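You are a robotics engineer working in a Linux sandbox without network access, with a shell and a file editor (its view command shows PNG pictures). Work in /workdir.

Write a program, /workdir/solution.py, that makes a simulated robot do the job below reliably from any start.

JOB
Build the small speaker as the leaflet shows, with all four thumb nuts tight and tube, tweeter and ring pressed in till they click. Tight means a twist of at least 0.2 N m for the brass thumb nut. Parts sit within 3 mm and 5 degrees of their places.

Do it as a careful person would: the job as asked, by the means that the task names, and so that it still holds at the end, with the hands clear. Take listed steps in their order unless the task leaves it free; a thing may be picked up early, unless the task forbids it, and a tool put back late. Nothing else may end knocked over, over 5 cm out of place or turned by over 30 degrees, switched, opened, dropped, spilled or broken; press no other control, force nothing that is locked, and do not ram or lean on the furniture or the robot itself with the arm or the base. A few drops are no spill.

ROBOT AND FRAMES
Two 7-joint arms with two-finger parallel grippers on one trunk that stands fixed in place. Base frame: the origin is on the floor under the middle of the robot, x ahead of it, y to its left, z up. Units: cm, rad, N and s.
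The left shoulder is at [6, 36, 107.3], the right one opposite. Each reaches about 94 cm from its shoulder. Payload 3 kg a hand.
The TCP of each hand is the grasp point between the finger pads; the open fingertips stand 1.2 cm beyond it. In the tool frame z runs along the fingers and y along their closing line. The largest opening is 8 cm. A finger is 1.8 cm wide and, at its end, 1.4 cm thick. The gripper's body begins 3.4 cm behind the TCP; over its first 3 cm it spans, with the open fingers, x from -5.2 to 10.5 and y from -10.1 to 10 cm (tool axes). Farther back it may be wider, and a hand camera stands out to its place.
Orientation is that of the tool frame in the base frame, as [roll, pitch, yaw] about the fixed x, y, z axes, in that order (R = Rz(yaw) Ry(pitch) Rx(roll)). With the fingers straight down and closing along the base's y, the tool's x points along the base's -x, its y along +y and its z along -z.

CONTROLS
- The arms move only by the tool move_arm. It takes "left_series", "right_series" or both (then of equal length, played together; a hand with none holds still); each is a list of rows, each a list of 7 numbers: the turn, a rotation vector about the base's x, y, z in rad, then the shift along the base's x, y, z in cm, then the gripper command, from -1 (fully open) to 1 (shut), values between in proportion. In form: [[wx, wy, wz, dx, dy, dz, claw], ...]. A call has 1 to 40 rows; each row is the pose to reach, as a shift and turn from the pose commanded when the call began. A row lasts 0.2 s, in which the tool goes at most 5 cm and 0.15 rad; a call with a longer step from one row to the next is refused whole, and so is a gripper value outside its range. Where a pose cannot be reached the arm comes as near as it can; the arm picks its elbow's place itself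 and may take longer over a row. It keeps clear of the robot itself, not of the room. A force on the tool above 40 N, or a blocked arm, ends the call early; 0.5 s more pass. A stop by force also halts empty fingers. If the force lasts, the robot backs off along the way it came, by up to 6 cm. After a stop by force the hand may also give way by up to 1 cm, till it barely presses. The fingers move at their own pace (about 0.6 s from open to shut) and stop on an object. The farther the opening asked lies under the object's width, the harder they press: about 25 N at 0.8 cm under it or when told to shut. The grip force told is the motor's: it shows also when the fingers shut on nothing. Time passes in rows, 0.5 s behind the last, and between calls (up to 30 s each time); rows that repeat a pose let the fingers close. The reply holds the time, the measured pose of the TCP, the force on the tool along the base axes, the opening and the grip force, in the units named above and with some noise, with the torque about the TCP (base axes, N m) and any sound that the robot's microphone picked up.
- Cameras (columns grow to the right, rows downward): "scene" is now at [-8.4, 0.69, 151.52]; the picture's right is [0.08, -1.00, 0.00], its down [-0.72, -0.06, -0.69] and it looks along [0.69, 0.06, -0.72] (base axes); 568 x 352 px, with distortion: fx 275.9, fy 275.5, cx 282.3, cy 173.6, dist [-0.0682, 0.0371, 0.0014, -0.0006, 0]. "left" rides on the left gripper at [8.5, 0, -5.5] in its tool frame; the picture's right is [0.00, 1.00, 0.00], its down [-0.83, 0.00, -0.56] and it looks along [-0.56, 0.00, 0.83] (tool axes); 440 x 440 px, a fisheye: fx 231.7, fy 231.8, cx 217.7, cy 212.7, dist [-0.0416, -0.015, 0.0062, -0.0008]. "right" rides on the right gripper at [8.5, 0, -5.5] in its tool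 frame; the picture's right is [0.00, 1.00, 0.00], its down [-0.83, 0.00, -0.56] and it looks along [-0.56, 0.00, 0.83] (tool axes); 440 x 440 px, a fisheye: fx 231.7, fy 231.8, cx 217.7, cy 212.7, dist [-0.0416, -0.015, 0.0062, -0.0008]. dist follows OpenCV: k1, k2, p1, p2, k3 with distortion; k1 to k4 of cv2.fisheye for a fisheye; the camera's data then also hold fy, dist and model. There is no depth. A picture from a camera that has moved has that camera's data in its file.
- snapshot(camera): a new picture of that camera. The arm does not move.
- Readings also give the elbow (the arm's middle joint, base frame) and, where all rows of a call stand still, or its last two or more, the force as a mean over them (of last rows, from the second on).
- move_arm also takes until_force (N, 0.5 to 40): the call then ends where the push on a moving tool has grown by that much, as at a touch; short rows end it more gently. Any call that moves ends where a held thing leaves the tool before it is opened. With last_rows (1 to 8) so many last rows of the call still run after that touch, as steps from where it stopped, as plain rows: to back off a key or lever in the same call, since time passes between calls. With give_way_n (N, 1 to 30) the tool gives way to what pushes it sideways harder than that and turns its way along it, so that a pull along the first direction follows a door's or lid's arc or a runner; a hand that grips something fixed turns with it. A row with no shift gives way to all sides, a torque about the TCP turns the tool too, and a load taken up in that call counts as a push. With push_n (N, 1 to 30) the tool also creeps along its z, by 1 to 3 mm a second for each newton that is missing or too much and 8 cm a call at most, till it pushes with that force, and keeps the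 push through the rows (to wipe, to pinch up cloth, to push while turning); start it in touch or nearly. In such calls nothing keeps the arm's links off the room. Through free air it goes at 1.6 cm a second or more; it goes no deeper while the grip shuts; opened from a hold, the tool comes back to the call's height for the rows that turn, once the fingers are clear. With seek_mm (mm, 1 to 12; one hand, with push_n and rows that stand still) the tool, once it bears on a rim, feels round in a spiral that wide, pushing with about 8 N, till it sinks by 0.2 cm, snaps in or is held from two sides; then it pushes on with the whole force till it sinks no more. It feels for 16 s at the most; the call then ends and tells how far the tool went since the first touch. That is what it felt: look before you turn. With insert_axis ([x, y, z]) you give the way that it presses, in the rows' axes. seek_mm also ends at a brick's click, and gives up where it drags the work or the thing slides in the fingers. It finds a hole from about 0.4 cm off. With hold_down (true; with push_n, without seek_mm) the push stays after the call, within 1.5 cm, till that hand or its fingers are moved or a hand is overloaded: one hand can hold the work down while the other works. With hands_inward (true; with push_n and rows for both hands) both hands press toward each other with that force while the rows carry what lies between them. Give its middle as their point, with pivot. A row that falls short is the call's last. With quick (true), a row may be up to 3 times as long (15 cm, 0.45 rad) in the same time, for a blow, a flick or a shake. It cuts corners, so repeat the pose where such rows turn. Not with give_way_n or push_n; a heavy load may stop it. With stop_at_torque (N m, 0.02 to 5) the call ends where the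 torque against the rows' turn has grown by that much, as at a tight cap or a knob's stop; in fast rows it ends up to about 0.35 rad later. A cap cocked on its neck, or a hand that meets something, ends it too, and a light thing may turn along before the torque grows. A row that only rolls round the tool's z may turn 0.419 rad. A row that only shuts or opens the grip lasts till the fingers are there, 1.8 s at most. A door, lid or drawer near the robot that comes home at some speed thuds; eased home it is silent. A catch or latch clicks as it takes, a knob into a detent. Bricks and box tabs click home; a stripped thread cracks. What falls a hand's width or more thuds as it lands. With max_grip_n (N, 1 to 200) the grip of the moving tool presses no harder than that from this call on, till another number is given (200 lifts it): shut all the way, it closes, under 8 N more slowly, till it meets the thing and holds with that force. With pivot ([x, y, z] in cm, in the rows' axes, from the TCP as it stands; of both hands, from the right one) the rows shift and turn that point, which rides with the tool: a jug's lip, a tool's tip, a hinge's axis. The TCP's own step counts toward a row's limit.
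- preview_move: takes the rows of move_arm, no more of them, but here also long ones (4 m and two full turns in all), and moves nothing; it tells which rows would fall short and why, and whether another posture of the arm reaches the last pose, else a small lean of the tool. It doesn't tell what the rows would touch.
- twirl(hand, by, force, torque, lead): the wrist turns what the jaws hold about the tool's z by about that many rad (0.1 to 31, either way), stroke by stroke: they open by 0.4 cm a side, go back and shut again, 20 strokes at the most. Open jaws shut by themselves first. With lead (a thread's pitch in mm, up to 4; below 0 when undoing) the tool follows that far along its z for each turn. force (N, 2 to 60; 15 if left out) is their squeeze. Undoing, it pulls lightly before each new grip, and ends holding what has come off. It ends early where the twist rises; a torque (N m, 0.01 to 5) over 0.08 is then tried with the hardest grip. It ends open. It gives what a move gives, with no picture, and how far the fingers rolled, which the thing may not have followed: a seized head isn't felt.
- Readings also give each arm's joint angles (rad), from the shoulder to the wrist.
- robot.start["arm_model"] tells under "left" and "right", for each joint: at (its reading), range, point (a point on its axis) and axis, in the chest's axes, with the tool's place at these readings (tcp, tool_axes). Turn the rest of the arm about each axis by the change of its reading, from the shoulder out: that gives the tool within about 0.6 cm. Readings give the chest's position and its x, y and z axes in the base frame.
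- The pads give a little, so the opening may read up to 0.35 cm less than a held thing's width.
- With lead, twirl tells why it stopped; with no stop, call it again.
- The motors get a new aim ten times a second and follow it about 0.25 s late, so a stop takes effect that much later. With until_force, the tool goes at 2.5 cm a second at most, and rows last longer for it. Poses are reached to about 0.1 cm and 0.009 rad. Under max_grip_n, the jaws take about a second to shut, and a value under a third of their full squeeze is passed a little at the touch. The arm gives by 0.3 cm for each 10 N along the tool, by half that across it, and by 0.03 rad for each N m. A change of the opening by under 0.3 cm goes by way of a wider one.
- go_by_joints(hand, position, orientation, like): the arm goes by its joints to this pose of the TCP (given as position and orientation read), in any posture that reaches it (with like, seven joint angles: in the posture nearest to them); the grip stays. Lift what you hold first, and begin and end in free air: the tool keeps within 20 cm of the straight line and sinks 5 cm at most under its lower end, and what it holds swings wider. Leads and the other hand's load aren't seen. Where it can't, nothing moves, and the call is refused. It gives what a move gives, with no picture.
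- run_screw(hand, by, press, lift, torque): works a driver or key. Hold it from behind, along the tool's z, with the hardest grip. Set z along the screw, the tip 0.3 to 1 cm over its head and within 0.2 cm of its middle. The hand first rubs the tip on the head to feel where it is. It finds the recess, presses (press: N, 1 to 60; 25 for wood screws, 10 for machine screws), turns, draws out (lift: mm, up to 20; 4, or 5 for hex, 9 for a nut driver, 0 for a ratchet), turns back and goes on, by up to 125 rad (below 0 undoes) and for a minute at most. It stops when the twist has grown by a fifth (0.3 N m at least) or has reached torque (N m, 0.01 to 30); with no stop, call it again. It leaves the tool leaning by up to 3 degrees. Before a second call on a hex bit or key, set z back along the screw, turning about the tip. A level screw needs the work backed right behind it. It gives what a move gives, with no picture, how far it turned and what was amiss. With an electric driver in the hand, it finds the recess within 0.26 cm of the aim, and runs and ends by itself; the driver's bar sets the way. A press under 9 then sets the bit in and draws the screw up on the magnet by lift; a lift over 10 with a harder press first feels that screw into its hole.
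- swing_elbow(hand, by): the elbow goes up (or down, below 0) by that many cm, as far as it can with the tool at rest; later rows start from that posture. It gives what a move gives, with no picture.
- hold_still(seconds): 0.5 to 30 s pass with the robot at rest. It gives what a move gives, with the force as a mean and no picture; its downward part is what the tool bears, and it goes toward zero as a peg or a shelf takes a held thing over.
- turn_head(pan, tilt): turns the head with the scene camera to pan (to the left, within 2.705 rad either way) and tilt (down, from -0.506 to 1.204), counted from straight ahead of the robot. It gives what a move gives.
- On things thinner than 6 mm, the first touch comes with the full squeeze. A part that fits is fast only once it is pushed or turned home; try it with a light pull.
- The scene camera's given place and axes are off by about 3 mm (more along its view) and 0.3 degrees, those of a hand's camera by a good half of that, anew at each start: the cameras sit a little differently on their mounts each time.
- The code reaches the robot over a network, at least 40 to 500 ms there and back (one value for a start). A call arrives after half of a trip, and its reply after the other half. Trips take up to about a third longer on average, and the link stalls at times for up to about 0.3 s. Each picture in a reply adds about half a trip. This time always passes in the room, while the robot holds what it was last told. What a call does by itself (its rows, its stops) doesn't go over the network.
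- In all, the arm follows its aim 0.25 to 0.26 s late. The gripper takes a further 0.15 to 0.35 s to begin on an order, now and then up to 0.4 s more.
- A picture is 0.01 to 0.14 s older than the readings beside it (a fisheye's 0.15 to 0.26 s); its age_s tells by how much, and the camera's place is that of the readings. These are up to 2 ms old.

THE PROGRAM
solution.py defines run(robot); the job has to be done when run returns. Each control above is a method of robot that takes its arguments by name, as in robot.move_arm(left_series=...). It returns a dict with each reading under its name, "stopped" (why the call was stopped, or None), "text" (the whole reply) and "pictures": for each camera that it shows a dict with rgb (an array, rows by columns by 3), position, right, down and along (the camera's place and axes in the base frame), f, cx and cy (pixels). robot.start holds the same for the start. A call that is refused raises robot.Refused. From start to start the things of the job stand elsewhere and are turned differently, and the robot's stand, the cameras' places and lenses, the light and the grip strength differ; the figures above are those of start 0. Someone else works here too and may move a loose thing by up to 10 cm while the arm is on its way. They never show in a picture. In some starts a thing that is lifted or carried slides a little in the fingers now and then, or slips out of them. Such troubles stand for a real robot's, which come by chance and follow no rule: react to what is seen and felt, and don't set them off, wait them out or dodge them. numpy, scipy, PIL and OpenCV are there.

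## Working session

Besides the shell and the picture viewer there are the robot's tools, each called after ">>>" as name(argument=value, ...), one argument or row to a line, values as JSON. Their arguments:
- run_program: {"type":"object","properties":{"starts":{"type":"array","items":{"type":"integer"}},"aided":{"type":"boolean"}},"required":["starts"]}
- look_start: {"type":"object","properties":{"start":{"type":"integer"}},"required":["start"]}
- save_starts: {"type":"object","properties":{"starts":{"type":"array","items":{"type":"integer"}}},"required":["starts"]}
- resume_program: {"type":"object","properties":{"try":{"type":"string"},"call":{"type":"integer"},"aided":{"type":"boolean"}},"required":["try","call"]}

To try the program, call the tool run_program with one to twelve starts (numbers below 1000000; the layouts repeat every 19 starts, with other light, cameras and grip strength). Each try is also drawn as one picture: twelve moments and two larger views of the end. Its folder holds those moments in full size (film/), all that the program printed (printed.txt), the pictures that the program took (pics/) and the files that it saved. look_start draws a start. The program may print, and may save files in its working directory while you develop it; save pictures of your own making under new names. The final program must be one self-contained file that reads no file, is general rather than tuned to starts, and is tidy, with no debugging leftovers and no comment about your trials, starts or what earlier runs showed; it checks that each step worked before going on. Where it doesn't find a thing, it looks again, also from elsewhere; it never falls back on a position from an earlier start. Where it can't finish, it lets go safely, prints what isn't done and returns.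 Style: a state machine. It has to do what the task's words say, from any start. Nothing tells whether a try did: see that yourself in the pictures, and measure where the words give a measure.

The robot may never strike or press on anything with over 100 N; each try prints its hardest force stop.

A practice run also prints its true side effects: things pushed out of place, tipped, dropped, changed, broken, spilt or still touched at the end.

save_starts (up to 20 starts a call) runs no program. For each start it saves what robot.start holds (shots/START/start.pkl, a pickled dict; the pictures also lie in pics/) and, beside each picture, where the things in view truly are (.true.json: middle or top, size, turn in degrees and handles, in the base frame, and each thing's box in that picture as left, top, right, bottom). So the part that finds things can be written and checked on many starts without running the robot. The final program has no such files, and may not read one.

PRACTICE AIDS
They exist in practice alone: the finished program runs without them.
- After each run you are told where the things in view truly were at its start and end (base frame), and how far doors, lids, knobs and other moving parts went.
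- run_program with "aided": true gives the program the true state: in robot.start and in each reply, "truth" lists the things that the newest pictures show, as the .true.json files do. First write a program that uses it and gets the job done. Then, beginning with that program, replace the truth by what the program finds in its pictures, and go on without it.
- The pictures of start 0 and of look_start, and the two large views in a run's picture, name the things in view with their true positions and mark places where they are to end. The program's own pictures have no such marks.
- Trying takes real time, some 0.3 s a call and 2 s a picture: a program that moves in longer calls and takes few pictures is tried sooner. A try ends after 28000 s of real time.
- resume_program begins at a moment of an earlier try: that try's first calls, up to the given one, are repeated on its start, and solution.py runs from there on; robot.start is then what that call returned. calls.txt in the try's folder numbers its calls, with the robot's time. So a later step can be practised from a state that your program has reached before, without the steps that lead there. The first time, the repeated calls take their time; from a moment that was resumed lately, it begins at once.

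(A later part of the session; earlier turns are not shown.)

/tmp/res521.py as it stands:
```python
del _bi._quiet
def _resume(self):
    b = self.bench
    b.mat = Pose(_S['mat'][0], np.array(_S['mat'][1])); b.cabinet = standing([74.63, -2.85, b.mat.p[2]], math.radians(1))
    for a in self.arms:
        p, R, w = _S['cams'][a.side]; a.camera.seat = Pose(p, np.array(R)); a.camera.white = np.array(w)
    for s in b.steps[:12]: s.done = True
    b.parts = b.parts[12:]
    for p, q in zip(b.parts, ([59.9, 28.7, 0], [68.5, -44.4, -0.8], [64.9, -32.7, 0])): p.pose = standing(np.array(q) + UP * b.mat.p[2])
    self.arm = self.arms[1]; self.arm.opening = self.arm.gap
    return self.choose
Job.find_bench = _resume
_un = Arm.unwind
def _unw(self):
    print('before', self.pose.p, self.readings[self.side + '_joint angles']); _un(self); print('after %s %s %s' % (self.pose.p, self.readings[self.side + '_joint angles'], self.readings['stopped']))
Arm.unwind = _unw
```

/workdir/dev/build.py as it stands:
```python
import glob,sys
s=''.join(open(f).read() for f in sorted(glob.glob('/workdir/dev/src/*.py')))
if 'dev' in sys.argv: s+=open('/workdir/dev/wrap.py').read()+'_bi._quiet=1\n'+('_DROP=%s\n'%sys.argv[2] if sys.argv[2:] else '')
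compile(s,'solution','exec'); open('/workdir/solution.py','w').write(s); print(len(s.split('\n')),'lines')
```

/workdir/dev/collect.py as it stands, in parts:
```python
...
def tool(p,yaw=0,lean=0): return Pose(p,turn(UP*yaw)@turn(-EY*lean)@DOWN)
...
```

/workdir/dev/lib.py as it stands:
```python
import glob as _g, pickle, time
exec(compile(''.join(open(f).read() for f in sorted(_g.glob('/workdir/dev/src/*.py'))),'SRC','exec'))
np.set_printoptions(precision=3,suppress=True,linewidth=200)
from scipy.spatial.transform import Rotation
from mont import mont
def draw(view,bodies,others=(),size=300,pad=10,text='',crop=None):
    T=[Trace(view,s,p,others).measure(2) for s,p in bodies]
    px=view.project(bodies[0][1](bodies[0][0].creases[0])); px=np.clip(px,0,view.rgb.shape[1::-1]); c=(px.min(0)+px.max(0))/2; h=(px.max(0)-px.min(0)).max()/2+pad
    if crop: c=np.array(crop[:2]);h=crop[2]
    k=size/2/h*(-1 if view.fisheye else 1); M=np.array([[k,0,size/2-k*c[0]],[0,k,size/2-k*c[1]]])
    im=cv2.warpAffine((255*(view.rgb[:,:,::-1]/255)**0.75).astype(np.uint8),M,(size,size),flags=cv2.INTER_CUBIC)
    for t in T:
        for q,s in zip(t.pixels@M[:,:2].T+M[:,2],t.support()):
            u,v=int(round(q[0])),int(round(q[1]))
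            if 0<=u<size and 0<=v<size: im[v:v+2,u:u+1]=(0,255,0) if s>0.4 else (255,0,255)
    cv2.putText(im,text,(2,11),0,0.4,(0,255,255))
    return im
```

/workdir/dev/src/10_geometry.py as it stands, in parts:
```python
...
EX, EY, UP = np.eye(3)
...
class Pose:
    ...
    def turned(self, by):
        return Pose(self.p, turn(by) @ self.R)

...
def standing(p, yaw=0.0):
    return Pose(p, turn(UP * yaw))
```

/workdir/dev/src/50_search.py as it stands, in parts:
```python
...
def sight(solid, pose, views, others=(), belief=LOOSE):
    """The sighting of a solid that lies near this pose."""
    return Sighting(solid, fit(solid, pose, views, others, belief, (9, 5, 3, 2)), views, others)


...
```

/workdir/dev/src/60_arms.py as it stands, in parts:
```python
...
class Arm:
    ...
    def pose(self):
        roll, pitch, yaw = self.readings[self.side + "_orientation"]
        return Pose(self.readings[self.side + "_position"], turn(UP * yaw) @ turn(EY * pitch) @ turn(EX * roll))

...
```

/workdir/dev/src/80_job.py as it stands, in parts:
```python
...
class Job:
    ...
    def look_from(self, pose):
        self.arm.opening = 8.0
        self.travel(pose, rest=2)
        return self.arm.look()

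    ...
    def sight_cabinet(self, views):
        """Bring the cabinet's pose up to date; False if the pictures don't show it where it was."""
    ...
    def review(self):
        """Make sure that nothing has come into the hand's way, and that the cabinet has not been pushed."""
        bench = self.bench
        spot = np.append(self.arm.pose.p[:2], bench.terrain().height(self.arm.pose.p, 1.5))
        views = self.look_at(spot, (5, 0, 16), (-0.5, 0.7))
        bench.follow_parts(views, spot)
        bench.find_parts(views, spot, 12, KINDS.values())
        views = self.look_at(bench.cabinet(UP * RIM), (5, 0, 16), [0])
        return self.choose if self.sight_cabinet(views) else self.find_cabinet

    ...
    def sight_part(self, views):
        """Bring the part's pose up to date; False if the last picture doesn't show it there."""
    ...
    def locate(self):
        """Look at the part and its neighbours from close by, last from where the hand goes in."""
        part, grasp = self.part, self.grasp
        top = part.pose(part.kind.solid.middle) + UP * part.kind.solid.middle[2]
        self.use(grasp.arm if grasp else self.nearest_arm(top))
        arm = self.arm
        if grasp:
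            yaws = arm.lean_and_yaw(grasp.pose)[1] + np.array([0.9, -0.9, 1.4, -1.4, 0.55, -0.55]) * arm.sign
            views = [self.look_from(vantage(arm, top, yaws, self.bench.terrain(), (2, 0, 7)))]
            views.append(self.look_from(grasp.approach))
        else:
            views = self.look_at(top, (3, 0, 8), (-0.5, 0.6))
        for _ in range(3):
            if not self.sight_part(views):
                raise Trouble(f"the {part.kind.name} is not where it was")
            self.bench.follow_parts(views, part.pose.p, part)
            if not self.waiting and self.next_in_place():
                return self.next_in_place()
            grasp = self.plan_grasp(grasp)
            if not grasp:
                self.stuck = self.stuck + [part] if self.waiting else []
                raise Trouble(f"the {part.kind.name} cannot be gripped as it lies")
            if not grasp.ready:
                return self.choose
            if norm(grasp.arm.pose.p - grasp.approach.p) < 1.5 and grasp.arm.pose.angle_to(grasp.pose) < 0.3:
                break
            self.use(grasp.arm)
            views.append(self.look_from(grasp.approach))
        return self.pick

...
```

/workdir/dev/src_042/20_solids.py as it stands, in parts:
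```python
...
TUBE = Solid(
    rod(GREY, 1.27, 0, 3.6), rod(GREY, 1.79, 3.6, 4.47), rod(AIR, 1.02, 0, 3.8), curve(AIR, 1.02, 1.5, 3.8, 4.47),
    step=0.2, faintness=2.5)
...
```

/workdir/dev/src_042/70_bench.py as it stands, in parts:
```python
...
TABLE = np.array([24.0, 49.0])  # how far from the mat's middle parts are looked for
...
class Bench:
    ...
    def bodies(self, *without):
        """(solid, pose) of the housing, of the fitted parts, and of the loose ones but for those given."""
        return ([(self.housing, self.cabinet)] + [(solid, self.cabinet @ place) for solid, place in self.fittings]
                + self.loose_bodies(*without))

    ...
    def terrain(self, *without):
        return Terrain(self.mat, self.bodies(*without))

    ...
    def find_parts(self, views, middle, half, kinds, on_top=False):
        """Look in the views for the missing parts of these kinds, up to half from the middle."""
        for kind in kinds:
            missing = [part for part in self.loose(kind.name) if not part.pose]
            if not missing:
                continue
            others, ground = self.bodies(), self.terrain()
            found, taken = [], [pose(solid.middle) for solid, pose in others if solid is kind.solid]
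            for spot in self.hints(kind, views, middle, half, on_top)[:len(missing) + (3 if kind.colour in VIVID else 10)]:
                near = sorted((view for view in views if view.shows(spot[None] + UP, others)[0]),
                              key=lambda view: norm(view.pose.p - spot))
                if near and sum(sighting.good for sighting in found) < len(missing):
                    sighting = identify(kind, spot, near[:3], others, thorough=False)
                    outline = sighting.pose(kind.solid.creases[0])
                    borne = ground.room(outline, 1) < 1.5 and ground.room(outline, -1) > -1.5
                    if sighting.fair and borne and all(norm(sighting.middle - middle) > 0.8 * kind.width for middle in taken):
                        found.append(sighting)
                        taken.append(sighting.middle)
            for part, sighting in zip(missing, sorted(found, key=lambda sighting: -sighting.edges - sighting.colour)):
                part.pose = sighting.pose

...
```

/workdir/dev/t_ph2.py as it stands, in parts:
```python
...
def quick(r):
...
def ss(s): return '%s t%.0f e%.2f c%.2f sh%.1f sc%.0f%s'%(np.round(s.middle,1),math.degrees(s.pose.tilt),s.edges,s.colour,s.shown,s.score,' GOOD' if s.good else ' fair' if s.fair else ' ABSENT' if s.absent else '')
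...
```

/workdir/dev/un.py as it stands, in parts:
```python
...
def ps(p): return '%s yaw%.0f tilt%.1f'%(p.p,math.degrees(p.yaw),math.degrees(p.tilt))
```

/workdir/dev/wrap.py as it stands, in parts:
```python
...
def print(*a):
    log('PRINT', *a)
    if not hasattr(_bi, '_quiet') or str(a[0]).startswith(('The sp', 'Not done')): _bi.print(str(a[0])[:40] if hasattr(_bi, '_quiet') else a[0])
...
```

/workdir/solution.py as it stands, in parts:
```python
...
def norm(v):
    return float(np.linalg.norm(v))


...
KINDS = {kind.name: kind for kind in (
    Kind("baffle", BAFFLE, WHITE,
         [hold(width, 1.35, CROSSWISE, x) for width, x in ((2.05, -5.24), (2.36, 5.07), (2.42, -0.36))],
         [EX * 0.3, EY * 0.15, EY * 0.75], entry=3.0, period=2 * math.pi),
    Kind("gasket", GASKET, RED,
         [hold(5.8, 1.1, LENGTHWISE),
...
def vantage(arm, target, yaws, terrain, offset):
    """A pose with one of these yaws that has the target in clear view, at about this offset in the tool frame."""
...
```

View /tmp/m.png

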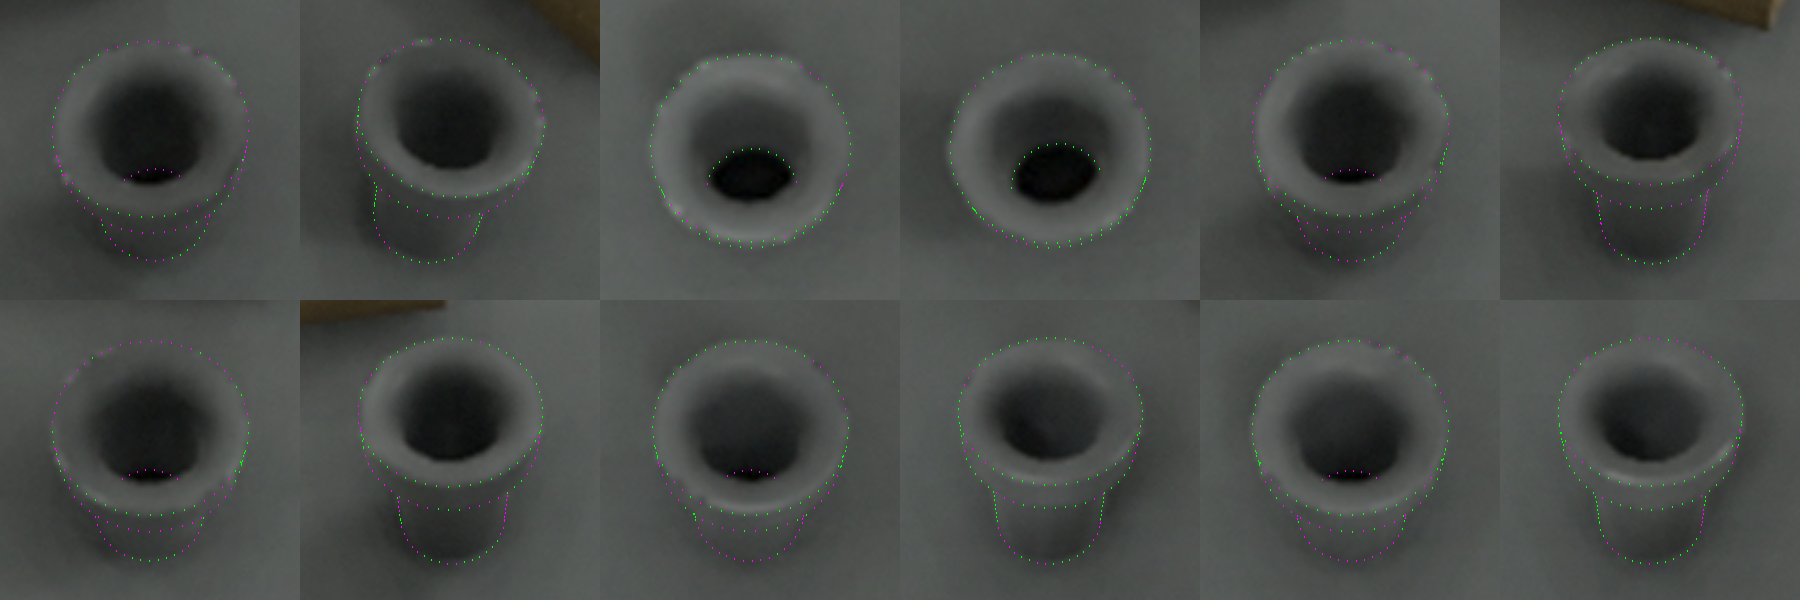

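```bash
cd /workdir/dev; cat > t_ph3.py <<'E'
from t_ph2 import *
_id=lib.identify
def ident(kind,spot,views,others=(),thorough=True):
    s=_id(kind,spot,views,others,thorough)
    if s.fair: out.append(ss(s))
    return s
def prep(r,cab):
    j,V=quick(r); b=j.bench
    for s in b.steps[:12]: s.done=True
    b.parts=b.parts[12:]; b.cabinet=standing([*cab[:2],b.mat.p[2]],cab[2]); j.step=b.steps[12]; j.part=b.parts[0]; j.arm=j.arms[1]
    return j,b,V
if sys.argv[1]=='a':
    j,b,V=prep('043_start523',(72.2,1.2,0))
    for ns in ((479,476),(481,485),(488,497),(490,474),(500,509)):
        j.part.pose=standing([67.4,22.0,b.mat.p[2]]).turned(EX*.15); vs=[V(n) for n in ns]
        s=sight(TUBE,j.part.pose,vs,b.bodies(j.part))
        print(ns,ss(s),j.sight_part(vs),j.part.pose and ps(j.part.pose))
    lib.identify=ident
    j,b,V=prep('043_start521',(74.6,-2.9,.017))
    out=[]; vs=[V(463),V(465)]; spot=vs[0].tool([5,0,16]); b.find_parts(vs,spot,15,[j.part.kind]); print('521',out)
else:
    lib.identify=ident
    j,b,V=prep('043_start513',(71.3,2,.017))
    for cv,ns in ((502,(498,500)),(502,(504,506)),(528,(524,526)),(540,(536,538))):
        j.sight_cabinet([V(cv)]); out=[]; j.part.pose=None; vs=[V(n) for n in ns]; spot=vs[0].tool([5,0,16]); b.find_parts(vs,spot,15,[j.part.kind])
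        print(ns,out,j.part.pose and j.part.pose.p)
    out=[]; j.part.pose=None; vs=[V(n) for n in (542,544,547,549,551,553)]; b.find_parts(vs,b.mat.p,TABLE,[j.part.kind]); print('wide',out)
E
OMP_NUM_THREADS=1 python t_ph3.py a & OMP_NUM_THREADS=1 python t_ph3.py b; wait
```

```text
(479, 476) [67.2 21.9 75.7] t7 e0.37 c1.00 sh2.0 sc20 True [67.037 22.268 73.79 ] yaw0 tilt0.0
(481, 485) [67.3 21.8 75.3] t9 e0.32 c1.00 sh2.0 sc18 True [67.045 22.244 73.79 ] yaw0 tilt0.0
(488, 497) [67.1 22.  75.7] t8 e0.35 c1.00 sh2.0 sc17 True [67.017 22.259 73.79 ] yaw0 tilt0.0
(490, 474) [67.1 21.7 74.8] t7 e0.32 c1.00 sh2.0 sc18 True [67.046 22.238 73.79 ] yaw0 tilt0.0
(500, 509) [67.1 21.9 76.3] t8 e0.32 c1.00 sh2.0 sc16 True [67.015 22.249 73.79 ] yaw0 tilt0.0
521 ['[56.7 20.6 75.3] t81 e0.58 c1.00 sh1.5 sc24 GOOD']
(498, 500) ['[44.7 17.  75.8] t105 e0.43 c0.97 sh1.0 sc14 fair'] [46.874 17.028 76.389]
(504, 506) [] None
(524, 526) ['[46.9 12.3 74.8] t115 e0.50 c0.94 sh1.0 sc17 fair', '[47.2 10.7 75.4] t66 e0.49 c0.96 sh1.0 sc15 fair'] [44.86  12.293 75.744]
(536, 538) [] None
wide ['[86.9 35.3 76. ] t7 e0.60 c0.98 sh3.0 sc51 GOOD']
```

```bash
cd /workdir/dev; python - <<'E'
def rep(f,a,b):
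    s=open(f).read(); assert s.count(a)==1,(f,a,s.count(a)); open(f,'w').write(s.replace(a,b))
J='src/80_job.py'; B='src/70_bench.py'
rep(J,'''            views = [self.look_from(vantage(arm, top, yaws, self.bench.terrain(), (2, 0, 7)))]
''','''            offset = (5, 0, 16) if part.kind.colour == GREY else (2, 0, 7)  # grey on grey fades in the hand's shadow
            views = [self.look_from(vantage(arm, top, yaws, self.bench.terrain(), offset))]
''')
rep(J,'''        bench.find_parts(views, spot, 12, KINDS.values())
''','''        bench.find_parts(views, spot, 12, [kind for kind in KINDS.values() if kind is not self.part.kind])
''')
rep(B,'''                    if sighting.fair and borne and all(norm(sighting.middle - middle) > 0.8 * kind.width for middle in taken):
''','''                    new = all(norm(sighting.middle - middle) > 0.8 * kind.width for middle in taken)
                    # Mat and floor are grey too, so a faint grey part has to show in more than one picture.
                    plain = kind.colour != GREY or sighting.good or sighting.shown > 1.4
                    if sighting.fair and borne and new and plain:
''')
E
python build.py dev; cat /tmp/state_521.py >> ../solution.py; sed 's/    return self.choose/    self.step = b.steps[12]; self.part = b.parts[0]; self.park()\n    return self.choose/' /tmp/res521.py >> ../solution.py; echo '_stop_after(13)' >> ../solution.py
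```

```text
2343 lines
```

>>> resume_program(
  try="043_start521",
  call=430,
)

```text
start 521: the program ran to its end; ended at 936 s after 24 calls; force stops 0; side effects: none; picture: runs/046_start521/film.png
truly, at the start (base frame, cm): open speaker cabinet middle [77.7, -2.3, 79.3], turned -90.0 degrees; crossover board middle [66.0, 36.4, 74.6], turned -93.0 degrees; speaker baffle middle [60.2, -2.5, 74.9], turned -90.0 degrees; damping pad middle [73.9, 38.9, 74.7], turned 16.0 degrees; fibre gasket middle [78.4, 30.2, 74.6], turned -90.0 degrees; small woofer middle [79.0, 19.2, 76.0], turned -87.0 degrees; damping pad middle [55.6, -22.1, 75.0], turned -88.0 degrees; fibre gasket middle [78.9, -34.8, 74.6], turned -90.0 degrees; small woofer middle [65.6, -24.7, 76.0], turned 96.0 degrees; brass thumb nut middle [65.2, 21.9, 74.5], turned -127.0 degrees; brass thumb nut middle [53.8, 26.8, 74.5], turned 9.0 degrees; brass thumb nut middle [49.1, -46.5, 73.7], turned 43.0 degrees; brass thumb nut middle [82.9, -43.5, 73.7], turned -6.0 degrees; dome tweeter middle [68.5, -44.4, 74.8], turned 160.0 degrees; waveguide ring middle [64.9, -32.7, 74.4], turned 132.0 degrees; bass tube middle [54.4, 33.5, 76.0], turned -126.0 degrees
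truly, at the end (base frame, cm): open speaker cabinet middle [74.6, -2.9, 79.3], turned -89.0 degrees; crossover board middle [74.6, -2.8, 76.3], turned -89.0 degrees; speaker baffle middle [74.6, -2.8, 82.2], turned -89.0 degrees; fibre gasket middle [74.5, 5.7, 82.8], turned -89.0 degrees; small woofer middle [74.5, 5.7, 81.8], turned -89.0 degrees; fibre gasket middle [74.8, -11.3, 82.8], turned -89.0 degrees; small woofer middle [74.8, -11.3, 81.8], turned 91.0 degrees; brass thumb nut middle [78.5, 5.7, 84.6], turned -134.0 degrees; brass thumb nut middle [70.3, 5.6, 84.6], turned -4.0 degrees; brass thumb nut middle [70.6, -11.4, 84.6], turned -143.0 degrees; brass thumb nut middle [78.8, -11.3, 84.6], turned -124.0 degrees; dome tweeter middle [68.5, -44.4, 74.8], turned 160.0 degrees; waveguide ring middle [64.9, -32.7, 74.4], turned 132.0 degrees; bass tube middle [71.7, -2.8, 81.4], turned -46.0 degrees
tube: the arm fell short of its goal
before
after [ 42.01  40.05 107.95] [-0.108, -0.588, -0.002, 2.615, -0.003, 1.115, -0.106] None
Not done: tweeter, ring
t 936 calls 24 pics 4 cpu 3 mem 153
```

```bash
cd /workdir/dev; head -26 ../runs/046_start521/log.txt | sed -E 's/ +/ /g' | cut -c1-220; python build.py; diff solution_042.py ../solution.py; awk 'length>130' ../solution.py | wc -l; python -m pyflakes ../solution.py 2>&1 | head
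```

```text
== find_bench [] t888 cpu0
 1 t890 move_ l[16][ 0.42 0.71 0.99 -16.46 9. 27.31 -0.24] -> [52.48 34.04 92.26] F[-0.5 0.1 0.2] T-0.01 gap4.96/0 j7 2.03 sp13 
PRINT tube: the arm fell short of its goal
== recover [tube] t890 cpu0
 2 t891 move_ l[3][ 0. 0. 0. 0. 0. 3. -0.24] -> [52.4 34.03 92.99] F[ 0.8 0.1 -0.2] T-0.02 gap4.96/0 j7 2.02 sp12 
PRINT before [52.4 34.03 92.99] [-0.932, 0.454, 0.798, 2.077, -2.84, -0.576, 2.016]
 3 t898 move_ l[15][-0.01 -0.3 -0. 2.15 -0.09 14.31 -0.24] until_force=5 -> [ 54.55 33.97 107.23] F[0.1 1.1 0.3] T0.02 gap4.96/0 j7 2.01 sp12 
 4 t902 go_by hand=left position=[42.0, 40.0, 108.0] orientation=[3.141592653589793, 0, 3.141592653589793] like=[-0.1, -0.6, 0.0, 2.6, 0.0, 1.1, -0.1] -> [ 42.01 40.05 107.95] F[ 0.6 0.3 -0.3] T0.03 gap4.96/0 j7 -0.11 sp
PRINT after [ 42.01 40.05 107.95] [-0.108, -0.588, -0.002, 2.615, -0.003, 1.115, -0.106] None
== choose [tube] t902 cpu0
 grasp left [59.9 28.7 78.93] lean,yaw 0.0 0.0 0.0 open 5.4 direct True cost 0.04 tube
== locate [tube] t902 cpu1
 5 t906 move_ l[12][ -0. -0. 0.9 21. -7.43 -13.6 -1. ] -> [62.96 32.64 94.48] F[ 0.7 -0.6 0.6] T-0.03 gap8.00/0 j7 0.99 sp1 
 6 pic 1 left
 7 t909 move_ l[11][ -0. 0. -0.9 -3.08 -3.93 -10.49 -1. ] -> [60.04 28.66 83.94] F[0.6 0.3 0.9] T0.00 gap8.00/0 j7 0.27 sp3 
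 8 pic 2 left
 sight True tube [59.83 28.83 73.87] yaw-0 tilt0.0
 follow cpu 0.0
 grasp left [59.83 28.83 78.92] lean,yaw 0.0 0.0 0.1 open 5.4 direct True cost -0.15 tube
== pick [tube] t909 cpu2
 9 t912 move_ l[2][ 0. -0. 0.1 -0.12 0.14 -2.01 -0.35] -> [59.88 28.83 81.97] F[ 0.3 -0.8 0. ] T0.01 gap5.39/0 j7 0.37 sp3 
 10 t914 move_ l[7][ 0. -0. 0. -0.01 -0. -3.01 -0.35] until_force=4 -> [59.88 28.81 78.88] F[ 0.2 0.6 -1.2] T0.01 gap5.39/0 j7 0.39 sp3 
 11 t915 move_ l[1][0. 0. 0. 0. 0. 0. 1.] -> [59.88 28.81 78.88] F[-0.1 -0.5 0.3] T0.00 gap3.42/36 j7 0.39 sp3 
 12 t916 move_ l[3][ 0. 0. -0. 0.04 -0.01 1.97 1. ] -> [59.86 28.78 80.86] F[-0.5 0.4 -0.6] T-0.02 gap3.42/35 j7 0.38 sp3 
== carry [tube] t916 cpu2
 13 t920 move_ l[13][ -0. -0. -0.09 11.9 -31.7 8.51 1. ] -> [71.74 -2.91 89.23] F[0. 0. 0.1] T0.01 gap3.42/36 j7 0.65 sp3 
2254 lines
829a830,833
> class FellShort(Trouble):
>     """An arm could not follow its way."""
> 
> 
851a856
>         self.fell_short = False
875a881,886
>     @property
>     def cramped(self):
>         """Whether the arm has fallen short, or soon will because its wrist has turned over."""
>         forearm_roll, bend = self.readings[self.side + "_joint angles"][4:6]
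>         return self.fell_short or bend < 0 and abs(forearm_roll) > QUARTER
> 
882a894,895
>         elif control == "go_by_joints":
>             self.aim, self.doubt = self.pose, 0.5
976c989,990
<                 raise Trouble("the arm fell short of its goal")
---
>                 self.fell_short = True
>                 raise FellShort("the arm fell short of its goal")
985,990c999,1020
<     def raise_elbow(self):
<         """At rest, turn the elbow back on top, where the shoulder has room to turn both ways."""
<         with contextlib.suppress(self.robot.Refused):
<             self.call("go_by_joints", hand=self.side, position=self.readings[self.side + "_position"],
<                       orientation=self.readings[self.side + "_orientation"], like=ELBOW_UP)
<             self.aim, self.doubt = self.pose, 0.5
---
>     def relax(self):
>         """In free air, take the posture in which all joints have room: at rest or, with a load, over the table."""
>         self.fell_short = False
>         for point in (self.pose.p, self.rest.p) if self.load else (self.rest.p, self.pose.p):
>             with contextlib.suppress(self.robot.Refused):
>                 self.call("go_by_joints", hand=self.side, position=point.tolist(), orientation=[math.pi, 0, math.pi],
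>                           like=ELBOW_UP)
>                 return
> 
>     def unwind(self):
>         """Free a cramped arm. Its hand first swings up about the shoulder, which asks nothing of the other joints."""
>         for _ in range(5):
>             hand = self.pose.shifted(-self.shoulder)
>             rise = self.outward(self.pose.p) * math.asin(-unit(hand.p)[2])
>             arc = [Pose(self.shoulder, turn(rise * share)) @ hand for share in np.linspace(0.2, 1, 5)]
>             with contextlib.suppress(FellShort):
>                 self.move(*arc, pace=1, until_force=5)
>             if self.pose.p[2] > self.shoulder[2] - 10:
>                 return self.relax()
>             with contextlib.suppress(FellShort):
>                 self.feel(self.pose.shifted(6 * unit(self.rest.p - self.pose.p)))
>         raise Trouble("the hand could not be raised")
1222c1252,1255
<                     if sighting.fair and borne and all(norm(sighting.middle - middle) > 0.8 * kind.width for middle in taken):
---
>                     new = all(norm(sighting.middle - middle) > 0.8 * kind.width for middle in taken)
>                     # Mat and floor are grey too, so a faint grey part has to show in more than one picture.
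>                     plain = kind.colour != GREY or sighting.good or sighting.shown > 1.4
>                     if sighting.fair and borne and new and plain:
1656c1689
<             self.arm.raise_elbow()
---
>             self.arm.relax()
1775c1808
<         bench.find_parts(views, spot, 12, KINDS.values())
---
>         bench.find_parts(views, spot, 12, [kind for kind in KINDS.values() if kind is not self.part.kind])
1831c1864,1866
<         if self.arm.splay > 14:
---
>         if self.arm.cramped:
>             self.arm.unwind()
>         elif self.arm.splay > 14:
1909c1944,1945
<             views = [self.look_from(vantage(arm, top, yaws, self.bench.terrain(), (2, 0, 7)))]
---
>             offset = (5, 0, 16) if part.kind.colour == GREY else (2, 0, 7)  # grey on grey fades in the hand's shadow
>             views = [self.look_from(vantage(arm, top, yaws, self.bench.terrain(), offset))]
2190,2192c2226,2228
<         if arm.load and arm.feel(arm.pose.shifted(UP * 1.5), force=7):
<             self.let_go(0.8)
<         try:
---
>         with contextlib.suppress(FellShort):
>             if arm.load and arm.feel(arm.pose.shifted(UP * 1.5), force=7):
>                 self.let_go(0.8)
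2194,2196c2230,2232
<         except Trouble:
<             arm.feel(arm.pose.shifted(6 * unit(arm.rest.p - arm.pose.p)))
<             raise
---
>         for each in self.arms:
>             if each.cramped:
>                 each.unwind()
0
python3.13: No module named pyflakes
```

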